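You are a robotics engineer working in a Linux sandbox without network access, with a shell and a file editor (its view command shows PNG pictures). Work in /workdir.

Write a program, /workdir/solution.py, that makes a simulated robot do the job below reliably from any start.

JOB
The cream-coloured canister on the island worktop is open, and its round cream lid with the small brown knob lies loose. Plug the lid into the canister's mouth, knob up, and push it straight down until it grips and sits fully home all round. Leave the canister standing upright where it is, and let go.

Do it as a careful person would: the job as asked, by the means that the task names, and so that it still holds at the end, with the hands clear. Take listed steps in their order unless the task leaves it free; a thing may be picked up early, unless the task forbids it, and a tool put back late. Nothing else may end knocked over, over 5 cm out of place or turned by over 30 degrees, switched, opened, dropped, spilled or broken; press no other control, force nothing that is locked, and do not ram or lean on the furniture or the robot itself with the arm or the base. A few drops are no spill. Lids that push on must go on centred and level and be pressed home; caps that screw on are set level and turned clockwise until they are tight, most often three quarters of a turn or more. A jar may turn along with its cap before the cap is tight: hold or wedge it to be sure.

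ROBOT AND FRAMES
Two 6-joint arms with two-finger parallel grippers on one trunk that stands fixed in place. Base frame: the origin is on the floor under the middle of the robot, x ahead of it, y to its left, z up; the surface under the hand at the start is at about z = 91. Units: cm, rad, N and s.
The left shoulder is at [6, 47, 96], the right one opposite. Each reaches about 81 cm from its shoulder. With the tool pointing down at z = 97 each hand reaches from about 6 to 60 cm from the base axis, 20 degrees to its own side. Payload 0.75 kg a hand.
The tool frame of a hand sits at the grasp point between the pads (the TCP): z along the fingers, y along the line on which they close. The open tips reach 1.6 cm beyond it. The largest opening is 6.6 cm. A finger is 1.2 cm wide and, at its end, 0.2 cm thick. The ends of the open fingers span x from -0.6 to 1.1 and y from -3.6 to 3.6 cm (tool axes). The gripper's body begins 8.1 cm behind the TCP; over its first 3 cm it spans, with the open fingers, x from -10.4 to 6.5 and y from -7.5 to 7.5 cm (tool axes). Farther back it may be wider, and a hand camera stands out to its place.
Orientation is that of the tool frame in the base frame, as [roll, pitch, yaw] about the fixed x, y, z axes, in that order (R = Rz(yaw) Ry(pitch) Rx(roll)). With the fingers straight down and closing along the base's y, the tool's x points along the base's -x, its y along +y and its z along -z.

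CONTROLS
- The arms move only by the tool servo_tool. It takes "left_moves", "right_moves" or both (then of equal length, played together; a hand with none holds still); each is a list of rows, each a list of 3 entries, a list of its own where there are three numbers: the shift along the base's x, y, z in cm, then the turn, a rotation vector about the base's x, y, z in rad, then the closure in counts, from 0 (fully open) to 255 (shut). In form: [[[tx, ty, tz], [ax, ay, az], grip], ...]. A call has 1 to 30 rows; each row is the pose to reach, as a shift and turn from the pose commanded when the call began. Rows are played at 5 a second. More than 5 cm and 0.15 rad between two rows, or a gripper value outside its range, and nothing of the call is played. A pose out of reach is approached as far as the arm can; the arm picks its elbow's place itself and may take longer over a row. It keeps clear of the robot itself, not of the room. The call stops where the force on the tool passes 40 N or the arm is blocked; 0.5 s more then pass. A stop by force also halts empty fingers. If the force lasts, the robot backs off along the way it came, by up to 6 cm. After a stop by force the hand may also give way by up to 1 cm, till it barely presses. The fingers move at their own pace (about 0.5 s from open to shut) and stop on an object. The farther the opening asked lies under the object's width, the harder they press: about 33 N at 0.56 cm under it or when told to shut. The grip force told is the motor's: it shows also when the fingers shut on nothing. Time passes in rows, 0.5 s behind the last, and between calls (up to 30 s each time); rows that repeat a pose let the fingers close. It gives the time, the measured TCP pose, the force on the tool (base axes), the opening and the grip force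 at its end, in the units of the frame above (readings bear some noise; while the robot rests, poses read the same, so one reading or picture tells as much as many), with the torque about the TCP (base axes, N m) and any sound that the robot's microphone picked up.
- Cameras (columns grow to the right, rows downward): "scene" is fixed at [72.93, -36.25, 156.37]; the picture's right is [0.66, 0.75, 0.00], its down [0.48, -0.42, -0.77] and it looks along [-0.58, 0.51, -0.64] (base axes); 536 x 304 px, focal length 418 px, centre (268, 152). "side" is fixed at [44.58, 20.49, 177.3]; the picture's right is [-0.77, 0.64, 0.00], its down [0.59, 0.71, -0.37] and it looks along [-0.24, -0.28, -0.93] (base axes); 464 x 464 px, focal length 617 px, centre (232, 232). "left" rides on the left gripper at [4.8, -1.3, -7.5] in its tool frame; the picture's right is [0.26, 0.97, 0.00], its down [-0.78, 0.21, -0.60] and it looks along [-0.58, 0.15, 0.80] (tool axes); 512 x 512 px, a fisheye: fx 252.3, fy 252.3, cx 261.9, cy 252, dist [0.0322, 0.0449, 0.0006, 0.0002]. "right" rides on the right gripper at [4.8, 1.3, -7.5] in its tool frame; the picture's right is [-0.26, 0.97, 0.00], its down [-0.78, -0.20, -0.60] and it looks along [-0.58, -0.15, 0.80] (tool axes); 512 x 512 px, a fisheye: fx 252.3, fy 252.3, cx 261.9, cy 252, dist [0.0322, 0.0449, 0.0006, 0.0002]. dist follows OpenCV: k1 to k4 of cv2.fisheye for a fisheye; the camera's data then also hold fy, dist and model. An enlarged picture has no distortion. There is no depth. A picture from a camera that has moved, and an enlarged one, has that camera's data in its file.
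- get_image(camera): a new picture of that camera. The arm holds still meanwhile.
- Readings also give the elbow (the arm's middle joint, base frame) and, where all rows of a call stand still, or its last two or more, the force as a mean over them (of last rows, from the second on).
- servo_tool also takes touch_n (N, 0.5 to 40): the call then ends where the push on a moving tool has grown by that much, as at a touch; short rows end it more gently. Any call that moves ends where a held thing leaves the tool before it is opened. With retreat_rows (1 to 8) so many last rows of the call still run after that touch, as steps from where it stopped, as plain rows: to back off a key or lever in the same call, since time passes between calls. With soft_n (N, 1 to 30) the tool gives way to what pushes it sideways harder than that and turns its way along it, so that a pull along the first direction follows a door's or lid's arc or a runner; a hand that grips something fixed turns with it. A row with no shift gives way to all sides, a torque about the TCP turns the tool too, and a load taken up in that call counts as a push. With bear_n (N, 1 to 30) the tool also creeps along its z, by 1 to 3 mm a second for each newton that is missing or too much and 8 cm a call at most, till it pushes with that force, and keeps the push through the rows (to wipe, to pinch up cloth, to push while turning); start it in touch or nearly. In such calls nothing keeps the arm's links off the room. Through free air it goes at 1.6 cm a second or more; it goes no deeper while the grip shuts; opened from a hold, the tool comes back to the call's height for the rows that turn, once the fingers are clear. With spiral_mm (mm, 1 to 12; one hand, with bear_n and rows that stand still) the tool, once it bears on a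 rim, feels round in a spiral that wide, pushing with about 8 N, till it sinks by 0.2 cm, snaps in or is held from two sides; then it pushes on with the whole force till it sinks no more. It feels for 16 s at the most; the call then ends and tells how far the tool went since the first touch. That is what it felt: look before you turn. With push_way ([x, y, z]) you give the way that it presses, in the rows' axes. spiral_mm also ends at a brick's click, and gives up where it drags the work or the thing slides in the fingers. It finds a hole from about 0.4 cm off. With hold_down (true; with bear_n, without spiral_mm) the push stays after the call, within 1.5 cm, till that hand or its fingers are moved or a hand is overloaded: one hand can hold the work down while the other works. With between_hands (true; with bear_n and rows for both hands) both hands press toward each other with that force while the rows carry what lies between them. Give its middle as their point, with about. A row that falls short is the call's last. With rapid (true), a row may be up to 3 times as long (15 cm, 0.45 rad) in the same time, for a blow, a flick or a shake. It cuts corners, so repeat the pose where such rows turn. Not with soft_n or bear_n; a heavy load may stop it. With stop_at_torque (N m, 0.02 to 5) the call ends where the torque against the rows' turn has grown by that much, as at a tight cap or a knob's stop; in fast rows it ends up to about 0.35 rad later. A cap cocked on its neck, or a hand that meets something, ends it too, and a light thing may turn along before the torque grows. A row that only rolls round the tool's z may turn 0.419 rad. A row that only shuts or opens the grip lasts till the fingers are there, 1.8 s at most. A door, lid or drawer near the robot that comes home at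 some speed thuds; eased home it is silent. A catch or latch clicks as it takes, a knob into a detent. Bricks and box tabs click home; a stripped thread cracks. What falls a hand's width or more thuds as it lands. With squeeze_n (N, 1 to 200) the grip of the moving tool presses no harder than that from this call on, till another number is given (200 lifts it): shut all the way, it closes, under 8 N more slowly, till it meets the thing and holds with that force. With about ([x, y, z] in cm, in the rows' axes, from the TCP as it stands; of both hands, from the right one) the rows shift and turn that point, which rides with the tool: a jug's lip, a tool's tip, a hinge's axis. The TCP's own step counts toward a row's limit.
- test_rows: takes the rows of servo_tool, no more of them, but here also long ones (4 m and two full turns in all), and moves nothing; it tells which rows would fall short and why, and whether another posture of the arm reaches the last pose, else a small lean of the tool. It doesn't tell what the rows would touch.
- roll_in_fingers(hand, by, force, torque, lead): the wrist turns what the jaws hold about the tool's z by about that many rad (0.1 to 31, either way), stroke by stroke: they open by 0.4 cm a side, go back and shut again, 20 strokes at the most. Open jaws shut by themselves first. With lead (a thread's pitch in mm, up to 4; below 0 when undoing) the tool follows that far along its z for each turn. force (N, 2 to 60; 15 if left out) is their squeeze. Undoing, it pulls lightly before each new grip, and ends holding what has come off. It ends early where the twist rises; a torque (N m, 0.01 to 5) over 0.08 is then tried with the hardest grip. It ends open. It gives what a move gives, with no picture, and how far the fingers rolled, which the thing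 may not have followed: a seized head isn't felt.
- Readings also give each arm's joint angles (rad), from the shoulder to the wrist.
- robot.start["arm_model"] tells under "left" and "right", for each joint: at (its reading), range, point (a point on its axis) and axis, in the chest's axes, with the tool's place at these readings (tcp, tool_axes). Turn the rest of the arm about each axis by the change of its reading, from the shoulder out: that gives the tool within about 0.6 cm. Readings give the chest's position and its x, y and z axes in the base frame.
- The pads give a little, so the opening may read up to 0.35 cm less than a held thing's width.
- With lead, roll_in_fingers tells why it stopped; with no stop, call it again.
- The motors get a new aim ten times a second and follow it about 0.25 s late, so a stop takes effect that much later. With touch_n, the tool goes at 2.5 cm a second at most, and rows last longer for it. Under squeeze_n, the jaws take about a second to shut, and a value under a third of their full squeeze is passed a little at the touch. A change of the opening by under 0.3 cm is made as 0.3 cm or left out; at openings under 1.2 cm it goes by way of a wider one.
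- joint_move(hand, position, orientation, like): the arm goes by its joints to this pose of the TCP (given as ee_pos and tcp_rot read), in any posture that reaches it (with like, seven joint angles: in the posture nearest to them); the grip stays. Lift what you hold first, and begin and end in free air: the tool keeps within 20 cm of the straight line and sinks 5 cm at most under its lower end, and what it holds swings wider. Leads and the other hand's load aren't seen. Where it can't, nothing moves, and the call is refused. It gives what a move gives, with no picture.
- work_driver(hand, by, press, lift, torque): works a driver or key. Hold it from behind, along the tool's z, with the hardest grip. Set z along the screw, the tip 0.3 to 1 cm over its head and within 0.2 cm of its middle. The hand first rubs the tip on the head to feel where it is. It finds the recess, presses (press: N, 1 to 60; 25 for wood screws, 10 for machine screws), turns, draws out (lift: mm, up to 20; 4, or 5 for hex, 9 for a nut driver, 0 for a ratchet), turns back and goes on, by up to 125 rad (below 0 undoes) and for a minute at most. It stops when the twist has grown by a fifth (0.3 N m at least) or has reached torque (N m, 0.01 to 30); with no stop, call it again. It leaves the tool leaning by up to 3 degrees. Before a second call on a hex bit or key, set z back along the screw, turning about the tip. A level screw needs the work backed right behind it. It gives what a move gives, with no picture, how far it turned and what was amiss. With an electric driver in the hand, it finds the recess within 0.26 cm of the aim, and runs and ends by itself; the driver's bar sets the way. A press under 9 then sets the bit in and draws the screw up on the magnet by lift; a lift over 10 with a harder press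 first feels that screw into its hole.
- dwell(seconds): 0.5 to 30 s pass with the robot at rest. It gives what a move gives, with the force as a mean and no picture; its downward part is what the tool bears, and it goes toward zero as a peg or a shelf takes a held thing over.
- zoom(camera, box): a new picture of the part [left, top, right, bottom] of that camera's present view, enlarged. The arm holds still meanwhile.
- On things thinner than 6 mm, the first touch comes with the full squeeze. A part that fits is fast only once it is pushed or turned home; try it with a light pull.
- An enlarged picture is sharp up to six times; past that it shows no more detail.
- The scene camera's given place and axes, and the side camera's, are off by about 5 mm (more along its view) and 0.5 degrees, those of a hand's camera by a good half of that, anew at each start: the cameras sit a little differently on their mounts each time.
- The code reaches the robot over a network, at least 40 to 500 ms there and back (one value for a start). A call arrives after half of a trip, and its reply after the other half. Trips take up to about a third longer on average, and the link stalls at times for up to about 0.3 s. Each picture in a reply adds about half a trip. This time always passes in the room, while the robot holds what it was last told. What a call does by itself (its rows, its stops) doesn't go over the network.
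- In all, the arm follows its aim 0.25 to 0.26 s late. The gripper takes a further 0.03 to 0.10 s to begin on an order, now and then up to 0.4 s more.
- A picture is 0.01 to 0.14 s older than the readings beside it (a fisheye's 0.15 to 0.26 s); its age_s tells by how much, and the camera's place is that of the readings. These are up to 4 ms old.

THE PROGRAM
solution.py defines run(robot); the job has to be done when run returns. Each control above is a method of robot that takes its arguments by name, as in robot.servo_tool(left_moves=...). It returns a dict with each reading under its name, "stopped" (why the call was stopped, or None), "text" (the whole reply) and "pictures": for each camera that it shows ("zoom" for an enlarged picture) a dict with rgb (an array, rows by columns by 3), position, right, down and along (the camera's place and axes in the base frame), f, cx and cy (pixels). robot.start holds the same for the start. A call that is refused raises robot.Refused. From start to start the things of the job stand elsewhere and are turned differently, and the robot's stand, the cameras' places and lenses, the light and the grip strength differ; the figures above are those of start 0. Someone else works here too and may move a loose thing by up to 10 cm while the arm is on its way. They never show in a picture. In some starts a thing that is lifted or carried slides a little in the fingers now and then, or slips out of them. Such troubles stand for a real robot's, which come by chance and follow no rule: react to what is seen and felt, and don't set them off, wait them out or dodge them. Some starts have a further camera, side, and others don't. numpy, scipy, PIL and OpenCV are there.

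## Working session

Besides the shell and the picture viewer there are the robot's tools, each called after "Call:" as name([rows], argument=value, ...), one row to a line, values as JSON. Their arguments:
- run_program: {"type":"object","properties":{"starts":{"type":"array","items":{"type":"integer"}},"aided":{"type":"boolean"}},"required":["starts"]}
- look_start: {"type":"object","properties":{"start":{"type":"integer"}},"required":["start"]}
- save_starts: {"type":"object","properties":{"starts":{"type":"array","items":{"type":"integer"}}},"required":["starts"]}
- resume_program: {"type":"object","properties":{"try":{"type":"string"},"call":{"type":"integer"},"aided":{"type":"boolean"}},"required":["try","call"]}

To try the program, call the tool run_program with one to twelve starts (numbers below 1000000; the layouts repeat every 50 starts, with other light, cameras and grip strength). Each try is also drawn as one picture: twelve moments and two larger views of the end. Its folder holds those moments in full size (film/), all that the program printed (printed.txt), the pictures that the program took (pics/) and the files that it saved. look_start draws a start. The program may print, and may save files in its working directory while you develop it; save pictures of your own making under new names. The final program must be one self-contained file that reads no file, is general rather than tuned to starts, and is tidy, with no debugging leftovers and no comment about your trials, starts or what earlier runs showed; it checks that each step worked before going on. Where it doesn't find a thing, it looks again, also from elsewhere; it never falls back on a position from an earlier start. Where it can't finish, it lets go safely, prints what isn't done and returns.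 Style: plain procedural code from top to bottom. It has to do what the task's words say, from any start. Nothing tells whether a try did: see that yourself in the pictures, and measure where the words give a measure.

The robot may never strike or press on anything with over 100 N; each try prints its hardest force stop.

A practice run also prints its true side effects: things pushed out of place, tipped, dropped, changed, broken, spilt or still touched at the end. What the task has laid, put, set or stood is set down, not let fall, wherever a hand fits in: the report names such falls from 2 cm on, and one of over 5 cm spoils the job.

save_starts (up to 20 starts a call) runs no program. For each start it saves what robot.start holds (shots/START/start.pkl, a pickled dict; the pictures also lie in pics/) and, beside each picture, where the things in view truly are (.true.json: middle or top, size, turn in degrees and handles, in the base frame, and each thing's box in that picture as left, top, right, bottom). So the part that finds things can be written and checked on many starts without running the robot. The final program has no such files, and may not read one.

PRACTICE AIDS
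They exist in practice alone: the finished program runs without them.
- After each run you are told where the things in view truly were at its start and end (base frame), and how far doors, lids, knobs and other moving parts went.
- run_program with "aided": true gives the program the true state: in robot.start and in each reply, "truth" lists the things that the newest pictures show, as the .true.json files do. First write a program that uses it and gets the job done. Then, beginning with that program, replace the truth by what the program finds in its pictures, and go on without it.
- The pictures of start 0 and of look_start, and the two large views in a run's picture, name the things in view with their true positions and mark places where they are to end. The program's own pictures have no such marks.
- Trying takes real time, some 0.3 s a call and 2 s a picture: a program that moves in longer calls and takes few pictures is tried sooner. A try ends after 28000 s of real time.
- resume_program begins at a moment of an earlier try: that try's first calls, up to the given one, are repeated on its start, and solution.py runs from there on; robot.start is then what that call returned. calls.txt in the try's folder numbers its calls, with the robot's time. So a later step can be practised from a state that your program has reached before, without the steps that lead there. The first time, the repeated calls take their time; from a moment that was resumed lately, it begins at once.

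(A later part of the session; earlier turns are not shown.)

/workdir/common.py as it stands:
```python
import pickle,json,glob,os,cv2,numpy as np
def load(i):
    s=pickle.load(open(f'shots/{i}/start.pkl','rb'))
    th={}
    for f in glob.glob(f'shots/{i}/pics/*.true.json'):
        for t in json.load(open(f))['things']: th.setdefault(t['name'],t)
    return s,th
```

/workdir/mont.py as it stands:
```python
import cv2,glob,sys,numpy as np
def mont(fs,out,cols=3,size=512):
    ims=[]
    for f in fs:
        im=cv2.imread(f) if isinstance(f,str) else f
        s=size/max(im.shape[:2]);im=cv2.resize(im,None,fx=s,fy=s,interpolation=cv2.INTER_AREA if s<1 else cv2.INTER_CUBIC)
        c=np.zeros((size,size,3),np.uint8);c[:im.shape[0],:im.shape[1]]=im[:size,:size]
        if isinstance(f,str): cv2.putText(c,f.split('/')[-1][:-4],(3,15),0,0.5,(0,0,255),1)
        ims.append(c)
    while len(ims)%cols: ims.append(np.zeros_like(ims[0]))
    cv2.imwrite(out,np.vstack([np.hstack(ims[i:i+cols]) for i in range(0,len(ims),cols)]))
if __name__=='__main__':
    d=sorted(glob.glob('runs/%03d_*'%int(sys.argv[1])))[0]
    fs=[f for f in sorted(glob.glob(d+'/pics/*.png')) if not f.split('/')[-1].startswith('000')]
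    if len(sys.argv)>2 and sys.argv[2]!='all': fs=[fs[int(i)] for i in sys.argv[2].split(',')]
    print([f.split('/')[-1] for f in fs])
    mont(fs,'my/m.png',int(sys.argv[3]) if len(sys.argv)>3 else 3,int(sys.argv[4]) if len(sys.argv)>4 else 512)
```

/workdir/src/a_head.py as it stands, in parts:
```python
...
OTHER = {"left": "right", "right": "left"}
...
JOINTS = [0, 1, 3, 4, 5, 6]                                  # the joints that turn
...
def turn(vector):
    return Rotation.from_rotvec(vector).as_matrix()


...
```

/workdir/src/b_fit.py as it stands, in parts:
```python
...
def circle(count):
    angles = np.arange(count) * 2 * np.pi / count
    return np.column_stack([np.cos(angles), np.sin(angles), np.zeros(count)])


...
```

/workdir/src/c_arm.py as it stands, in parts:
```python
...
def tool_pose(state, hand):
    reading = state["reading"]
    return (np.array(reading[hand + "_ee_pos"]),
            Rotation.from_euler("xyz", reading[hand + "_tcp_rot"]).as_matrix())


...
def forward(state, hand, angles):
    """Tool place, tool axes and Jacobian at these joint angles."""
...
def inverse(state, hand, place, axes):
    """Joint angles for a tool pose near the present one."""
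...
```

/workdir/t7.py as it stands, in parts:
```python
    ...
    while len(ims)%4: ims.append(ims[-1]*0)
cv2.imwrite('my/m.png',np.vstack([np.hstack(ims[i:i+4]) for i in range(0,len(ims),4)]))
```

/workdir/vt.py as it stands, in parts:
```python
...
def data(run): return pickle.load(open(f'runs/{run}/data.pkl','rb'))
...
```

```bash
cd /workdir; cat runs/013_start0/log.txt | cut -c1-210; echo; cat runs/013_start18/log.txt | cut -c1-210
```

```text
1 rise left [28.01, 7.67, 115.1] F [-4.1, 7.8, -7.4] w 6.59  | L[40.0, 12.0, 93.2]/0 C[41.3, -8.8]/0
1 rise right [31.01, -17.16, 115.19] F [-3.0, -4.4, -5.8] w 6.59  | L[40.0, 12.0, 93.2]/0 C[41.3, -8.8]/0
2 spot_lid ['scene', 'side'] [40.  12.1 94.8] 76/98/0/0 97/99/0/0 | L[40.0, 12.0, 93.2]/0 C[41.3, -8.8]/0
6  fit_can [ 41.1  -8.5 104.5] [ 41.18  -8.31 104.5 ] [('scene', 1), ('side', 1)] | L[40.0, 12.0, 93.2]/0 C[41.3, -8.8]/0
6 PLAN left 58 None 152 | L[40.0, 12.0, 93.2]/0 C[41.3, -8.8]/0
6 rise right [31.01, -17.16, 115.21] F [-1.3, -2.2, -3.8] w 6.59  | L[40.0, 12.0, 93.2]/0 C[41.3, -8.8]/0
12 rise left [27.99, 7.68, 115.16] F [-3.6, 6.0, -5.4] w 6.59  | L[40.0, 12.0, 93.2]/0 C[41.3, -8.8]/0
17  fit_can [ 41.1  -8.5 104.5] [ 41.18  -8.26 104.5 ] [('scene', 1), ('side', 1)] | L[40.0, 12.0, 93.2]/0 C[41.3, -8.8]/0
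20 approach left [35.94, 16.44, 101.75] F [1.7, 0.4, 8.1] w 6.59  | L[40.0, 12.0, 93.2]/0 C[41.3, -8.8]/0
21  sight [ 3.68 -4.26 -6.27] 84/75/0/0 fing 0.99 | L[40.0, 12.0, 93.2]/0 C[41.3, -8.8]/0
25  sight [ 1.71 -1.94 -2.08] 85/69/0/0 fing 0.99 | L[40.0, 12.0, 93.2]/0 C[41.3, -8.8]/0
28  sight [ 0.41 -0.58 -0.85] 35/66/0/0 fing 0.99 | L[40.0, 12.0, 93.2]/0 C[41.3, -8.8]/0
33  sight [-0.08  0.07 -0.06] 47/64/0/0 fing 0.99 | L[40.0, 12.0, 93.2]/0 C[41.3, -8.8]/0
36 set_grip left [39.48, 12.03, 95.49] F [4.3, -4.4, -0.6] w 2.0  | L[40.0, 12.0, 93.2]/0 C[41.3, -8.8]/0
40 rise left [39.32, 12.1, 98.74] F [-1.8, -3.1, -10.1] w 2.0  | L[39.7, 12.0, 96.5]/1 C[41.3, -8.8]/0
41  fit_can [ 41.1  -8.5 104.5] [ 41.18  -8.28 104.5 ] [('scene', 1), ('side', 1)] | L[39.8, 11.9, 96.6]/1 C[41.3, -8.8]/0
44 rise left [39.84, 11.64, 112.14] F [0.2, -1.7, -9.6] w 2.0  | L[40.2, 11.5, 109.9]/1 C[41.3, -8.8]/0
46 rise right [32.08, -42.25, 117.5] F [3.6, 0.0, 1.7] w 6.59  | L[34.9, 2.1, 111.7]/3 C[41.3, -8.8]/0
51  fit_can [ 41.2  -8.3 104.5] [ 41.1   -8.21 104.5 ] [('right', 1), ('scene', 1), ('side', 1)] | L[34.9, 1.9, 111.9]/3 C[41.3, -8.8]/0
57 carry_over left [41.03, -7.63, 112.15] F [-13.2, 21.5, -10.6] w 2.0  | L[41.4, -7.7, 109.8]/3 C[41.3, -8.8]/0
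58  watch gap 3.15 off 1.10 lean 3.5 err [-0.05 -0.    0.05] 32/92/98/88 65/86/98/93 54/56/0/56 | L[41.5, -7.8, 109.8]/3 C[41.3, -8.8]/0
62  watch gap 3.01 off 0.06 lean 0.6 err [-0.06 -0.05  0.01] 36/91/98/87 65/87/98/93 47/49/33/68 | L[41.4, -8.8, 109.7]/0 C[41.3, -8.8]/0
65  watch gap 0.99 off 0.18 lean 3.5 err [-0.03 -0.05  0.08] 40/85/98/88 68/88/98/89 44/48/0/48 | L[41.4, -8.8, 107.6]/3 C[41.3, -8.8]/0
71  watch gap 1.03 off 0.09 lean 0.4 err [-0.04  0.04  0.03] 27/84/97/87 81/88/98/90 16/48/0/45 | L[41.4, -8.8, 107.7]/0 C[41.3, -8.8]/0
74  watch gap 0.65 off 0.17 lean 0.7 err [ 0.01 -0.03  0.05] 32/83/95/88 77/84/98/97 9/48/0/44 | L[41.1, -8.8, 107.3]/0 C[41.3, -8.8]/0
79  watch gap 1.26 off 0.02 lean 0.8 err [-0.01  0.01  0.06] 37/82/98/87 75/85/98/93 16/47/0/45 | L[41.3, -8.8, 107.9]/1 C[41.3, -8.8]/0
83  watch gap 0.78 off 0.06 lean 0.8 err [ 0.03 -0.    0.18] 42/83/97/88 77/81/96/95 20/42/0/45 | L[41.3, -8.8, 107.3]/1 C[41.3, -8.8]/0
86  watch gap 0.00 off 0.13 lean 2.3 err [-0.03  0.03  0.1 ] 23/61/0/91 47/74/0/96 13/40/0/55 | L[41.2, -8.8, 106.6]/1 C[41.3, -8.8]/0
92  watch gap -0.48 off 0.10 lean 2.2 err [0.04 0.07 0.02] 28/60/0/90 45/77/0/97 9/40/0/44 | L[41.2, -8.7, 106.2]/1 C[41.3, -8.8]/0
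96  watch gap -0.46 off 0.03 lean 2.7 err [-0.02  0.08 -0.07] 23/59/0/77 42/79/0/98 9/40/0/44 | L[41.3, -8.8, 106.3]/1 C[41.3, -8.8]/0
100  watch gap -0.98 off 0.04 lean 2.9 err [ 0.01 -0.01  0.02] 18/55/0/89 42/79/0/98 12/43/0/50 | L[41.3, -8.7, 105.7]/1 C[41.3, -8.8]/0
106 HEARD snap | L[41.3, -8.8, 105.3]/0 C[41.3, -8.8]/0
108 press_home left [40.88, -8.38, 107.73] F [-4.1, 6.0, -2.4] w 1.96 snap | L[41.2, -8.6, 105.3]/1 C[41.2, -8.7]/1
110 set_grip left [40.87, -8.37, 107.74] F [-3.6, 4.8, -2.9] w 2.89 snap | L[41.3, -8.8, 105.3]/0 C[41.3, -8.8]/0
114 set_grip left [41.0, -8.46, 108.68] F [-5.2, 7.9, -3.1] w 6.59 snap | L[41.3, -8.8, 105.3]/0 C[41.3, -8.8]/0
116 let_go left [38.44, -3.61, 113.45] F [11.7, -19.1, 4.6] w 6.59 snap | L[41.3, -8.8, 105.3]/0 C[41.3, -8.8]/0
117  watch gap -1.45 off 0.06 lean 0.2 err [-0.01 -0.06 -0.05] 51/54/0/89 91/84/0/94 98/69/0/81 | L[41.3, -8.8, 105.3]/0 C[41.3, -8.8]/0

1 rise left [27.14, 10.45, 115.19] F [-7.2, 14.1, -12.8] w 6.6  | L[55.0, 7.0, 93.2]/0 C[47.4, -9.3]/0
1 rise right [25.61, -13.56, 115.15] F [-0.4, 0.5, 0.9] w 6.6  | L[55.0, 7.0, 93.2]/0 C[47.4, -9.3]/0
2 spot_lid ['scene', 'side'] [54.5  6.8 94.8] 94/86/0/0 93/97/0/0 | L[55.0, 7.0, 93.2]/0 C[47.4, -9.3]/0
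6  fit_can [ 46.4  -9.2 104.5] [ 47.41  -9.2  104.5 ] [('scene', 1), ('side', 1)] | L[55.0, 7.0, 93.2]/0 C[47.4, -9.3]/0
6 PLAN left 40 [45.5  9.4 95.7] 295 | L[55.0, 7.0, 93.2]/0 C[47.4, -9.3]/0
6 rise right [25.62, -13.57, 115.14] F [0.5, 0.7, 0.9] w 6.6  | L[55.0, 7.0, 93.2]/0 C[47.4, -9.3]/0
12 rise left [27.12, 10.42, 115.28] F [-3.3, 4.6, -4.4] w 6.6  | L[55.0, 7.0, 93.2]/0 C[47.4, -9.3]/0
16  fit_can [ 46.4  -9.2 104.5] [ 47.43  -9.19 104.5 ] [('scene', 1), ('side', 1)] | L[55.0, 7.0, 93.2]/0 C[47.4, -9.3]/0
20 approach left [51.62, 9.41, 101.18] F [4.9, -6.1, 5.5] w 6.6  | L[55.0, 7.0, 93.2]/0 C[47.4, -9.3]/0
21  sight [ 2.86 -2.92 -4.21] 87/87/0/0 fing 0.98 | L[55.0, 7.0, 93.2]/0 C[47.4, -9.3]/0
26  sight [ 1.35 -1.12 -3.2 ] 88/87/0/0 fing 0.98 | L[55.0, 7.0, 93.2]/0 C[47.4, -9.3]/0
31  sight [ 0.33 -0.18 -0.83] 98/79/0/0 fing 0.98 | L[55.0, 7.0, 93.2]/0 C[47.4, -9.3]/0
35  sight [-0.26  0.16  0.07] 95/76/0/0 fing 0.98 | L[55.0, 7.0, 93.2]/0 C[47.4, -9.3]/0
39  sight [ 0.11 -0.01  0.65] 94/67/0/0 fing 0.98 | L[55.0, 7.0, 93.2]/0 C[47.4, -9.3]/0
42  sight [-0.16  0.07 -0.14] 99/72/0/0 fing 0.98 | L[55.0, 7.0, 93.2]/0 C[47.4, -9.3]/0
46  sight [ 0.19 -0.1   0.09] 99/72/0/0 fing 0.98 | L[55.0, 7.0, 93.2]/0 C[47.4, -9.3]/0
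50  sight [-0.1  -0.01 -0.38] 95/81/0/0 fing 0.98 | L[55.0, 7.0, 93.2]/0 C[47.4, -9.3]/0
53  sight [-0.    0.03 -0.27] 95/79/0/0 fing 0.98 | L[55.0, 7.0, 93.2]/0 C[47.4, -9.3]/0
55 set_grip left [54.17, 6.56, 96.88] F [-2.3, 1.8, 2.6] w 1.99  | L[54.9, 6.8, 93.2]/0 C[47.4, -9.3]/0
70 set_grip left [45.55, 9.42, 96.2] F [-8.3, 9.5, 0.4] w 2.88  | L[46.4, 9.7, 93.2]/0 C[47.4, -9.3]/0
74 set_grip left [45.75, 9.6, 96.55] F [8.5, -6.9, -3.7] w 6.59  | L[46.4, 9.7, 93.2]/0 C[47.4, -9.3]/0
76 let_go left [42.68, 12.17, 104.2] F [11.8, -11.2, 1.6] w 6.59  | L[46.4, 9.7, 93.2]/0 C[47.4, -9.3]/0
76 lay_down left [42.68, 12.17, 104.2] F [11.8, -11.2, 1.6] w 6.59  | L[46.4, 9.7, 93.2]/0 C[47.4, -9.3]/0
77 rise left [42.62, 12.14, 112.07] F [-1.3, 0.0, -8.4] w 6.59  | L[46.4, 9.7, 93.2]/0 C[47.4, -9.3]/0
81 rise left [32.21, 42.1, 119.17] F [9.5, -2.8, 9.4] w 6.59  | L[46.4, 9.7, 93.2]/0 C[47.4, -9.3]/0
81 rise right [32.14, -42.17, 117.57] F [0.7, 0.3, 0.1] w 6.6  | L[46.4, 9.7, 93.2]/0 C[47.4, -9.3]/0
82 spot_lid ['scene', 'side'] [46.   9.4 94.8] 88/87/0/0 93/96/0/0 | L[46.4, 9.7, 93.2]/0 C[47.4, -9.3]/0
85  fit_can [ 46.4  -9.2 104.5] [ 47.4  -9.2 104.5] [('scene', 1), ('side', 1)] | L[46.4, 9.7, 93.2]/0 C[47.4, -9.3]/0
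85 PLAN right 64 None 223 | L[46.4, 9.7, 93.2]/0 C[47.4, -9.3]/0
85 rise left [32.15, 42.13, 119.09] F [7.9, -2.2, 5.8] w 6.59  | L[46.4, 9.7, 93.2]/0 C[47.4, -9.3]/0
85 rise right [32.13, -42.17, 117.57] F [0.3, 0.7, 0.4] w 6.6  | L[46.4, 9.7, 93.2]/0 C[47.4, -9.3]/0
93  fit_can [ 46.4  -9.2 104.5] [ 47.41  -9.2  104.5 ] [('scene', 1), ('side', 1)] | L[46.4, 9.7, 93.2]/0 C[47.4, -9.3]/0
96 approach right [40.64, 7.04, 100.61] F [1.1, 3.8, 5.4] w 6.6  | L[46.4, 9.7, 93.2]/0 C[47.4, -9.3]/0
98  sight [ 6.9   0.2  -5.99] 99/82/0/0 fing 0.98 | L[46.4, 9.7, 93.2]/0 C[47.4, -9.3]/0
98 PLAN right 64 None 223 | L[46.4, 9.7, 93.2]/0 C[47.4, -9.3]/0
98 rise left [32.07, 42.17, 119.06] F [5.1, -1.2, 3.4] w 6.59  | L[46.4, 9.7, 93.2]/0 C[47.4, -9.3]/0
103 rise right [40.66, 7.09, 112.83] F [1.2, 6.3, -5.5] w 6.6  | L[46.4, 9.7, 93.2]/0 C[47.4, -9.3]/0
104  fit_can [ 46.4  -9.2 104.5] [ 47.41  -9.2  104.5 ] [('scene', 1), ('side', 1)] | L[46.4, 9.7, 93.2]/0 C[47.4, -9.3]/0
107 approach right [42.71, 4.39, 102.19] F [1.6, 3.0, 6.3] w 6.6  | L[46.4, 9.7, 93.2]/0 C[47.4, -9.3]/0
108  sight [ 4.69  2.69 -7.85] 99/92/0/0 fing 0.98 | L[46.4, 9.7, 93.2]/0 C[47.4, -9.3]/0
113 SETBACK the hand's camera does not show the lid ['fetch', 'grasp', 'g', 'sight_lid'] | L[46.4, 9.7, 93.2]/0 C[47.4, -9.3]/0
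117 rise left [31.97, 42.2, 119.12] F [2.8, -0.1, 0.9] w 6.59  | L[46.4, 9.7, 93.2]/0 C[47.4, -9.3]/0
120 rise right [44.06, 4.99, 112.23] F [3.9, 6.0, -4.9] w 6.6  | L[46.4, 9.7, 93.2]/0 C[47.4, -9.3]/0
122 spot_lid ['scene', 'side'] [46.   9.4 94.8] 88/87/0/0 93/96/0/0 | L[46.4, 9.7, 93.2]/0 C[47.4, -9.3]/0
125  fit_can [ 46.4  -9.2 104.5] [ 47.4  -9.2 104.5] [('scene', 1), ('side', 1)] | L[46.4, 9.7, 93.2]/0 C[47.4, -9.3]/0
125 PLAN right 64 None 222 | L[46.4, 9.7, 93.2]/0 C[47.4, -9.3]/0
125 rise left [31.95, 42.23, 119.15] F [3.8, -0.3, 0.9] w 6.59  | L[46.4, 9.7, 93.2]/0 C[47.4, -9.3]/0
125 rise right [44.02, 4.99, 112.44] F [4.3, 7.9, -4.2] w 6.6  | L[46.4, 9.7, 93.2]/0 C[47.4, -9.3]/0
129  fit_can [ 46.4  -9.2 104.5] [ 47.41  -9.2  104.5 ] [('scene', 1), ('side', 1)] | L[46.4, 9.7, 93.2]/0 C[47.4, -9.3]/0
133 approach right [40.17, 6.27, 102.41] F [2.7, 3.4, 3.8] w 6.6  | L[46.4, 9.7, 93.2]/0 C[47.4, -9.3]/0
134 SETBACK the hand's camera does not show the lid ['fetch', 'g', 'sight_lid'] | L[46.4, 9.7, 93.2]/0 C[47.4, -9.3]/0
137 rise left [31.92, 42.24, 119.18] F [1.4, -0.7, 0.1] w 6.59  | L[46.4, 9.7, 93.2]/0 C[47.4, -9.3]/0
141 rise right [40.23, 6.27, 112.91] F [-0.8, -1.8, -7.9] w 6.6  | L[46.4, 9.7, 93.2]/0 C[47.4, -9.3]/0
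142 spot_lid ['scene', 'side'] [46.   9.5 94.8] 88/87/0/0 93/96/0/0 | L[46.4, 9.7, 93.2]/0 C[47.4, -9.3]/0
145  fit_can [ 46.4  -9.2 104.5] [ 47.41  -9.2  104.5 ] [('scene', 1), ('side', 1)] | L[46.4, 9.7, 93.2]/0 C[47.4, -9.3]/0
145 PLAN right 64 None 223 | L[46.4, 9.7, 93.2]/0 C[47.4, -9.3]/0
145 rise left [31.9, 42.24, 119.22] F [1.9, -0.2, 1.8] w 6.59  | L[46.4, 9.7, 93.2]/0 C[47.4, -9.3]/0
145 rise right [40.25, 6.25, 113.18] F [0.5, 3.0, -5.4] w 6.6  | L[46.4, 9.7, 93.2]/0 C[47.4, -9.3]/0
150  fit_can [ 46.4  -9.2 104.5] [ 47.41  -9.2  104.5 ] [('scene', 1), ('side', 1)] | L[46.4, 9.7, 93.2]/0 C[47.4, -9.3]/0
153 approach right [40.72, 6.79, 100.33] F [1.2, 3.4, 5.8] w 6.6  | L[46.4, 9.7, 93.2]/0 C[47.4, -9.3]/0
154  sight [ 6.81  0.44 -5.8 ] 99/66/0/0 fing 0.98 | L[46.4, 9.7, 93.2]/0 C[47.4, -9.3]/0
154 PLAN right 64 None 223 | L[46.4, 9.7, 93.2]/0 C[47.4, -9.3]/0
154 rise left [31.88, 42.24, 119.24] F [1.1, 0.3, -0.1] w 6.59  | L[46.4, 9.7, 93.2]/0 C[47.4, -9.3]/0
160 rise right [40.92, 6.61, 113.36] F [4.9, 15.1, 0.5] w 6.6  | L[46.4, 9.7, 93.2]/0 C[47.4, -9.3]/0
161  fit_can [ 46.4  -9.2 104.5] [ 47.4  -9.2 104.5] [('scene', 1), ('side', 1)] | L[46.4, 9.7, 93.2]/0 C[47.4, -9.3]/0
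164 approach right [42.65, 4.44, 101.9] F [1.0, 3.5, 5.0] w 6.6  | L[46.4, 9.7, 93.2]/0 C[47.4, -9.3]/0
165  sight [ 4.77  2.67 -7.5 ] 99/63/0/0 fing 0.98 | L[46.4, 9.7, 93.2]/0 C[47.4, -9.3]/0
171  sight [ 2.55  1.47 -1.93] 22/64/0/0 fing 0.98 | L[46.4, 9.7, 93.2]/0 C[47.4, -9.3]/0
174  sight [ 0.92  0.43 -0.59] 56/61/0/0 fing 0.98 | L[46.4, 9.7, 93.2]/0 C[47.4, -9.3]/0
178  sight [-0.09  0.08  0.22] 74/62/0/0 fing 0.98 | L[46.4, 9.7, 93.2]/0 C[47.4, -9.3]/0
182  sight [-0.16 -0.08  0.04] 59/62/0/0 fing 0.98 | L[46.4, 9.7, 93.2]/0 C[47.4, -9.3]/0
184 set_grip right [47.69, 7.8, 94.68] F [4.5, 7.3, -1.3] w 1.97  | L[46.4, 9.7, 93.2]/0 C[47.4, -9.3]/0
186 SETBACK a move was stopped: stopped in row 5 (right hand): the held thing left the tool; the commanded pose is now the measured one ['g', 'rise', 'travel', 'play_rows', 'play_rows'] | L[46.5, 8.7, 93.2]/0 C
188 rise left [31.84, 42.26, 119.25] F [1.3, 0.2, 0.3] w 6.59  | L[46.5, 8.7, 93.2]/0 C[47.4, -9.3]/0
189 set_grip right [46.21, 5.81, 104.24] F [0.9, -1.9, -0.4] w 6.58  | L[46.5, 8.7, 93.2]/0 C[47.4, -9.3]/0
192 rise right [44.72, 3.85, 112.28] F [9.0, 15.4, 1.3] w 6.58  | L[46.5, 8.7, 93.2]/0 C[47.4, -9.3]/0
194 spot_lid ['scene', 'side'] [46.1  8.5 94.8] 90/88/0/0 93/96/0/0 | L[46.5, 8.7, 93.2]/0 C[47.4, -9.3]/0
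196  fit_can [ 46.4  -9.2 104.5] [ 47.4   -9.19 104.5 ] [('scene', 1), ('side', 1)] | L[46.5, 8.7, 93.2]/0 C[47.4, -9.3]/0
196 PLAN right 64 None 214 | L[46.5, 8.7, 93.2]/0 C[47.4, -9.3]/0
196 rise left [31.83, 42.26, 119.26] F [0.7, -1.3, 0.0] w 6.59  | L[46.5, 8.7, 93.2]/0 C[47.4, -9.3]/0
196 rise right [44.67, 3.81, 112.39] F [7.2, 13.1, -0.1] w 6.58  | L[46.5, 8.7, 93.2]/0 C[47.4, -9.3]/0
201  fit_can [ 46.4  -9.2 104.5] [ 47.4   -9.19 104.5 ] [('scene', 1), ('side', 1)] | L[46.5, 8.7, 93.2]/0 C[47.4, -9.3]/0
205 approach right [40.31, 5.21, 102.13] F [0.1, 3.1, 5.2] w 6.58  | L[46.5, 8.7, 93.2]/0 C[47.4, -9.3]/0
206  sight [ 7.3   0.87 -7.66] 99/61/0/0 fing 0.98 | L[46.5, 8.7, 93.2]/0 C[47.4, -9.3]/0
206 PLAN left 40 [45.5  9.4 95.7] 214 | L[46.5, 8.7, 93.2]/0 C[47.4, -9.3]/0
211 rise right [40.44, 5.23, 112.9] F [-0.6, 3.4, -5.3] w 6.58  | L[46.5, 8.7, 93.2]/0 C[47.4, -9.3]/0
215 rise left [31.83, 42.27, 119.27] F [1.3, 0.5, 1.4] w 6.59  | L[46.5, 8.7, 93.2]/0 C[47.4, -9.3]/0
219  fit_can [ 46.4  -9.2 104.5] [ 47.4   -9.19 104.5 ] [('scene', 1), ('side', 1)] | L[46.5, 8.7, 93.2]/0 C[47.4, -9.3]/0
222 approach left [45.34, 9.07, 102.45] F [1.6, -1.3, 7.0] w 6.59  | L[46.5, 8.7, 93.2]/0 C[47.4, -9.3]/0
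223  sight [ 0.56 -1.04 -5.86] 91/50/0/0 fing 0.98 | L[46.5, 8.7, 93.2]/0 C[47.4, -9.3]/0
223 PLAN right 58 None 214 | L[46.5, 8.7, 93.2]/0 C[47.4, -9.3]/0
229 rise left [45.38, 8.77, 112.4] F [0.1, -0.7, -9.0] w 6.59  | L[46.5, 8.7, 93.2]/0 C[47.4, -9.3]/0
232 rise right [32.2, -42.67, 120.23] F [4.0, 0.8, 2.3] w 6.58  | L[46.5, 8.7, 93.2]/0 C[47.4, -9.3]/0
236  fit_can [ 46.4  -9.2 104.5] [ 47.4   -9.19 104.5 ] [('scene', 1), ('side', 1)] | L[46.5, 8.7, 93.2]/0 C[47.4, -9.3]/0
240 approach right [40.66, 6.05, 101.0] F [1.3, 4.5, 5.6] w 6.58  | L[46.5, 8.7, 93.2]/0 C[47.4, -9.3]/0
241  sight [ 6.76  0.47 -6.36] 99/63/0/0 fing 0.98 | L[46.5, 8.7, 93.2]/0 C[47.4, -9.3]/0
241 SETBACK the lid does not stay in its place ['fetch'] | L[46.5, 8.7, 93.2]/0 C[47.4, -9.3]/0
243 rise left [32.11, 42.39, 119.63] F [5.5, -1.8, 4.0] w 6.59  | L[46.5, 8.7, 93.2]/0 C[47.4, -9.3]/0
246 rise right [40.17, 5.31, 112.81] F [4.0, 5.3, -4.6] w 6.58  | L[46.5, 8.7, 93.2]/0 C[47.4, -9.3]/0
247 spot_lid ['scene', 'side'] [46.1  8.5 94.8] 94/87/0/0 93/96/0/0 | L[46.5, 8.7, 93.2]/0 C[47.4, -9.3]/0
250  fit_can [ 46.4  -9.2 104.5] [ 47.41  -9.2  104.5 ] [('scene', 1), ('side', 1)] | L[46.5, 8.7, 93.2]/0 C[47.4, -9.3]/0
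250 PLAN right 64 None 213 | L[46.5, 8.7, 93.2]/0 C[47.4, -9.3]/0
250 rise left [32.04, 42.4, 119.61] F [4.2, -2.1, 2.4] w 6.59  | L[46.5, 8.7, 93.2]/0 C[47.4, -9.3]/0
250 rise right [40.13, 5.28, 113.11] F [3.0, 7.8, -3.1] w 6.58  | L[46.5, 8.7, 93.2]/0 C[47.4, -9.3]/0
255  fit_can [ 46.4  -9.2 104.5] [ 47.4   -9.19 104.5 ] [('scene', 1), ('side', 1)] | L[46.5, 8.7, 93.2]/0 C[47.4, -9.3]/0
258 approach right [40.4, 5.24, 101.62] F [1.2, 3.8, 6.1] w 6.58  | L[46.5, 8.7, 93.2]/0 C[47.4, -9.3]/0
260  sight [ 7.27  0.84 -7.12] 99/65/0/0 fing 0.98 | L[46.5, 8.7, 93.2]/0 C[47.4, -9.3]/0
260 PLAN left 40 [45.5  9.4 95.7] 213 | L[46.5, 8.7, 93.2]/0 C[47.4, -9.3]/0
265 rise right [40.52, 5.45, 112.63] F [-1.3, -2.0, -9.0] w 6.58  | L[46.5, 8.7, 93.2]/0 C[47.4, -9.3]/0
269 rise left [31.97, 42.43, 119.68] F [2.4, -0.9, 2.3] w 6.59  | L[46.5, 8.7, 93.2]/0 C[47.4, -9.3]/0
273  fit_can [ 46.4  -9.2 104.5] [ 47.4   -9.19 104.5 ] [('scene', 1), ('side', 1)] | L[46.5, 8.7, 93.2]/0 C[47.4, -9.3]/0
276 approach left [45.23, 9.18, 102.58] F [1.3, -1.4, 6.7] w 6.59  | L[46.5, 8.7, 93.2]/0 C[47.4, -9.3]/0
277  sight [ 0.96 -1.46 -6.36] 52/48/0/0 fing 0.98 | L[46.5, 8.7, 93.2]/0 C[47.4, -9.3]/0
277 PLAN right 58 None 213 | L[46.5, 8.7, 93.2]/0 C[47.4, -9.3]/0
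283 rise left [45.42, 9.01, 112.03] F [5.5, -4.0, -3.2] w 6.59  | L[46.5, 8.7, 93.2]/0 C[47.4, -9.3]/0
286 rise right [32.22, -42.86, 120.19] F [4.3, 0.6, 2.9] w 6.58  | L[46.5, 8.7, 93.2]/0 C[47.4, -9.3]/0
290  fit_can [ 46.4  -9.2 104.5] [ 47.41  -9.19 104.5 ] [('scene', 1), ('side', 1)] | L[46.5, 8.7, 93.2]/0 C[47.4, -9.3]/0
294 approach right [41.02, 5.74, 100.96] F [1.2, 4.0, 5.4] w 6.58  | L[46.5, 8.7, 93.2]/0 C[47.4, -9.3]/0
295  sight [ 6.37  0.73 -6.51] 99/68/0/0 fing 0.98 | L[46.5, 8.7, 93.2]/0 C[47.4, -9.3]/0
301  sight [ 2.34  1.18 -2.17] 99/73/0/0 fing 0.98 | L[46.5, 8.7, 93.2]/0 C[47.4, -9.3]/0
306  sight [ 0.73  0.42 -0.87] 32/62/0/0 fing 0.98 | L[46.5, 8.7, 93.2]/0 C[47.4, -9.3]/0
309  sight [-0.15  0.02  0.18] 45/65/0/0 fing 0.98 | L[46.5, 8.7, 93.2]/0 C[47.4, -9.3]/0
314  sight [ 0.25 -0.04  0.18] 44/67/0/0 fing 0.98 | L[46.5, 8.7, 93.2]/0 C[47.4, -9.3]/0
318  sight [-0.11  0.01  0.  ] 51/65/0/0 fing 0.98 | L[46.5, 8.7, 93.2]/0 C[47.4, -9.3]/0
320 set_grip right [47.75, 6.93, 94.76] F [-4.6, -7.7, -0.7] w 1.98  | L[46.6, 8.7, 93.3]/0 C[47.4, -9.3]/0
324 rise right [44.66, 3.06, 112.6] F [12.1, 22.2, 5.5] w 1.98  | L[44.0, 4.2, 111.3]/1 C[47.4, -9.3]/0
325  fit_can [ 46.4  -9.2 104.5] [ 47.42  -9.21 104.5 ] [('scene', 1), ('side', 1)] | L[44.0, 4.2, 111.3]/1 C[47.4, -9.3]/0
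325 rise right [44.64, 3.05, 112.62] F [11.1, 18.0, 3.8] w 1.98  | L[44.0, 4.2, 111.3]/1 C[47.4, -9.3]/0
329 rise left [32.05, 42.62, 119.69] F [2.2, -0.3, 0.8] w 6.59  | L[38.2, -16.5, 112.4]/0 C[47.4, -9.3]/0
334  fit_can [ 47.4  -9.2 104.5] [ 47.33  -9.09 104.5 ] [('left', 1), ('scene', 1), ('side', 1)] | L[38.1, -16.6, 112.3]/0 C[47.4, -9.3]/0
340 carry_over right [46.69, -9.2, 112.01] F [-13.1, -9.6, -8.3] w 1.98  | L[46.2, -8.2, 110.2]/2 C[47.4, -9.3]/0
342  watch gap 3.56 off 1.58 lean 2.2 err [-0.03  0.    0.06] 32/88/92/89 52/61/98/90 68/73/98/95 | L[46.2, -8.2, 110.2]/2 C[47.4, -9.3]/0
348  watch gap 2.63 off 0.07 lean 1.4 err [-0.02 -0.    0.12] 49/76/92/90 58/64/98/91 80/69/0/98 | L[47.4, -9.3, 109.2]/1 C[47.4, -9.3]/0
351  watch gap 1.46 off 0.08 lean 0.5 err [ 0.06 -0.01  0.16] 45/61/92/87 58/64/98/89 72/66/0/98 | L[47.3, -9.2, 108.0]/1 C[47.4, -9.3]/0
354  watch gap 0.65 off 0.11 lean 0.7 err [-0.01 -0.03  0.15] 37/52/97/82 58/57/92/89 74/67/0/98 | L[47.3, -9.2, 107.2]/1 C[47.4, -9.3]/0
360  watch gap 0.49 off 0.03 lean 1.1 err [-0.04 -0.04 -0.01] 43/85/97/80 58/59/0/95 70/65/0/98 | L[47.4, -9.2, 107.2]/1 C[47.4, -9.3]/0
364  watch gap 0.12 off 0.08 lean 0.4 err [-0.03 -0.06  0.02] 37/80/0/90 58/43/0/95 60/65/0/98 | L[47.4, -9.3, 106.8]/1 C[47.4, -9.3]/0
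367  watch gap -0.15 off 0.09 lean 0.3 err [ 0.04 -0.05  0.05] 37/75/0/86 58/44/0/95 65/65/0/98 | L[47.3, -9.3, 106.5]/1 C[47.4, -9.3]/0
370  watch gap -0.74 off 0.04 lean 0.4 err [-0.04 -0.09  0.06] 47/74/0/82 59/45/0/94 71/65/0/98 | L[47.4, -9.2, 105.9]/1 C[47.4, -9.3]/0
374 HEARD snap | L[47.4, -9.2, 105.3]/1 C[47.4, -9.3]/0
376 press_home right [47.99, -10.51, 107.19] F [-7.4, -8.3, -3.1] w 1.97 snap | L[47.4, -9.3, 105.3]/1 C[47.4, -9.3]/0
378 set_grip right [47.9, -10.44, 107.08] F [-7.2, -5.2, -1.8] w 2.87 snap | L[47.4, -9.3, 105.3]/0 C[47.4, -9.3]/0
380 set_grip right [47.95, -10.32, 107.72] F [-6.0, -4.9, -6.2] w 6.58 snap | L[47.4, -9.3, 105.3]/0 C[47.4, -9.3]/0
382 let_go right [43.97, -13.83, 113.47] F [11.9, 9.6, 5.0] w 6.58 snap | L[47.4, -9.3, 105.3]/0 C[47.4, -9.3]/0
383  watch gap -1.40 off 0.03 lean 0.3 err [-0.   -0.04  0.  ] 99/68/0/87 97/69/0/93 94/84/0/98 | L[47.4, -9.3, 105.3]/0 C[47.4, -9.3]/0
```

```bash
cd /workdir; cat > mv.py <<'E'
from vt import *
exec(open('src/c_arm.py').read())
def moves(run):
    D=data(run);out=[]
    for m in D['mov']:
        h=m['hand'];r={}
        for k in('before','after'):
            st={'model':D['model'],'chest':np.array(D['chest']),'reading':{h+'_'+a:b for a,b in m[k].items()}}
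            p,R=tool_pose(st,h);q=inverse(st,h,p,R);J=forward(st,h,q)[2].copy();J[:3]/=100
            r[k]=dict(q=q,qr=np.array(m[k]['joint angles'])[JOINTS],p=p,R=R,J=J,tau=-J.T@np.r_[m[k]['ft_force'],m[k]['wrist_torque']],st=st)
        b=r['before'];order=inverse(b['st'],h,b['p']+m['shift'],turn(m['turn'])@b['R'])-b['q']
        out.append(dict(m,order=order,moved=r['after']['q']-b['q'],t0=b['tau'],t1=r['after']['tau'],b=b,a=r['after']))
    return out
if __name__=='__main__':
    import matplotlib;matplotlib.use('Agg');import matplotlib.pyplot as plt
E
python3 -c "import matplotlib" ; cat > t9.py <<'E'
from mv import *
import sys
def scatter(x,y,c,title,w=300):
    im=np.full((w,w,3),255,np.uint8);sx=np.percentile(np.abs(x),97)*1.2+1e-9;sy=np.percentile(np.abs(y),99)*1.2+1e-9
    cv2.line(im,(w//2,0),(w//2,w),(200,200,200));cv2.line(im,(0,w//2),(w,w//2),(200,200,200))
    for a,b,k in zip(x,y,c): cv2.circle(im,(int(w/2*(1+np.clip(a/sx,-.98,.98))),int(w/2*(1-b/sy))),2,k,-1)
    cv2.putText(im,f'{title} x{sx:.3f} y{sy:.2f}',(3,12),0,.4,(0,0,0));cv2.rectangle(im,(0,0),(w-1,w-1),(0,0,0));return im
rows=[];C=[(255,0,0),(0,0,255),(0,160,0),(0,0,0),(200,0,200)]
M=[];c=[]
for run in sys.argv[1:]:
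    for h in OTHER:
        x=[m for m in moves(run) if m['hand']==h and m['by']=='nudge' and 'lay_down' not in m['ctx'] and np.abs(m['order']).max()<.12]
        if len(x)>10: c+=[C[len(set(c))%5]]*len(x);M+=x
o,mv_,t0,t1=(np.array([m[k] for m in M]) for k in('order','moved','t0','t1'))
rows.append(np.hstack([scatter(o[:,j]-mv_[:,j],t1[:,j]-t0[:,j],c,f'j{j} dlag/dtau') for j in range(6)]))
rows.append(np.hstack([scatter(mv_[:,j],t1[:,j],c,f'j{j} moved/tau') for j in range(6)]))
K=np.array([np.sum((o-mv_)[:,j]*(t1-t0)[:,j])/np.sum((o-mv_)[:,j]**2) for j in range(6)]);print('K',K.round(1),'res',((t1-t0)-K*(o-mv_)).std(0).round(3))
rows.append(np.hstack([scatter(o[:,j]+t0[:,j]/K[j],mv_[:,j]*100,c,f'j{j} lag+order/moved') for j in range(6)]))
cv2.imwrite('my/m.png',np.vstack(rows))
E
python3 t9.py 013_start0 013_start18 013_start41
```

```text
K [ 33.5  46.8 274.2  -4.4 -31.6   1.2] res [1.184 2.398 3.351 0.324 2.593 0.093]Traceback (most recent call last):
  File "<string>", line 1, in <module>
    import matplotlib
ModuleNotFoundError: No module named 'matplotlib'
```

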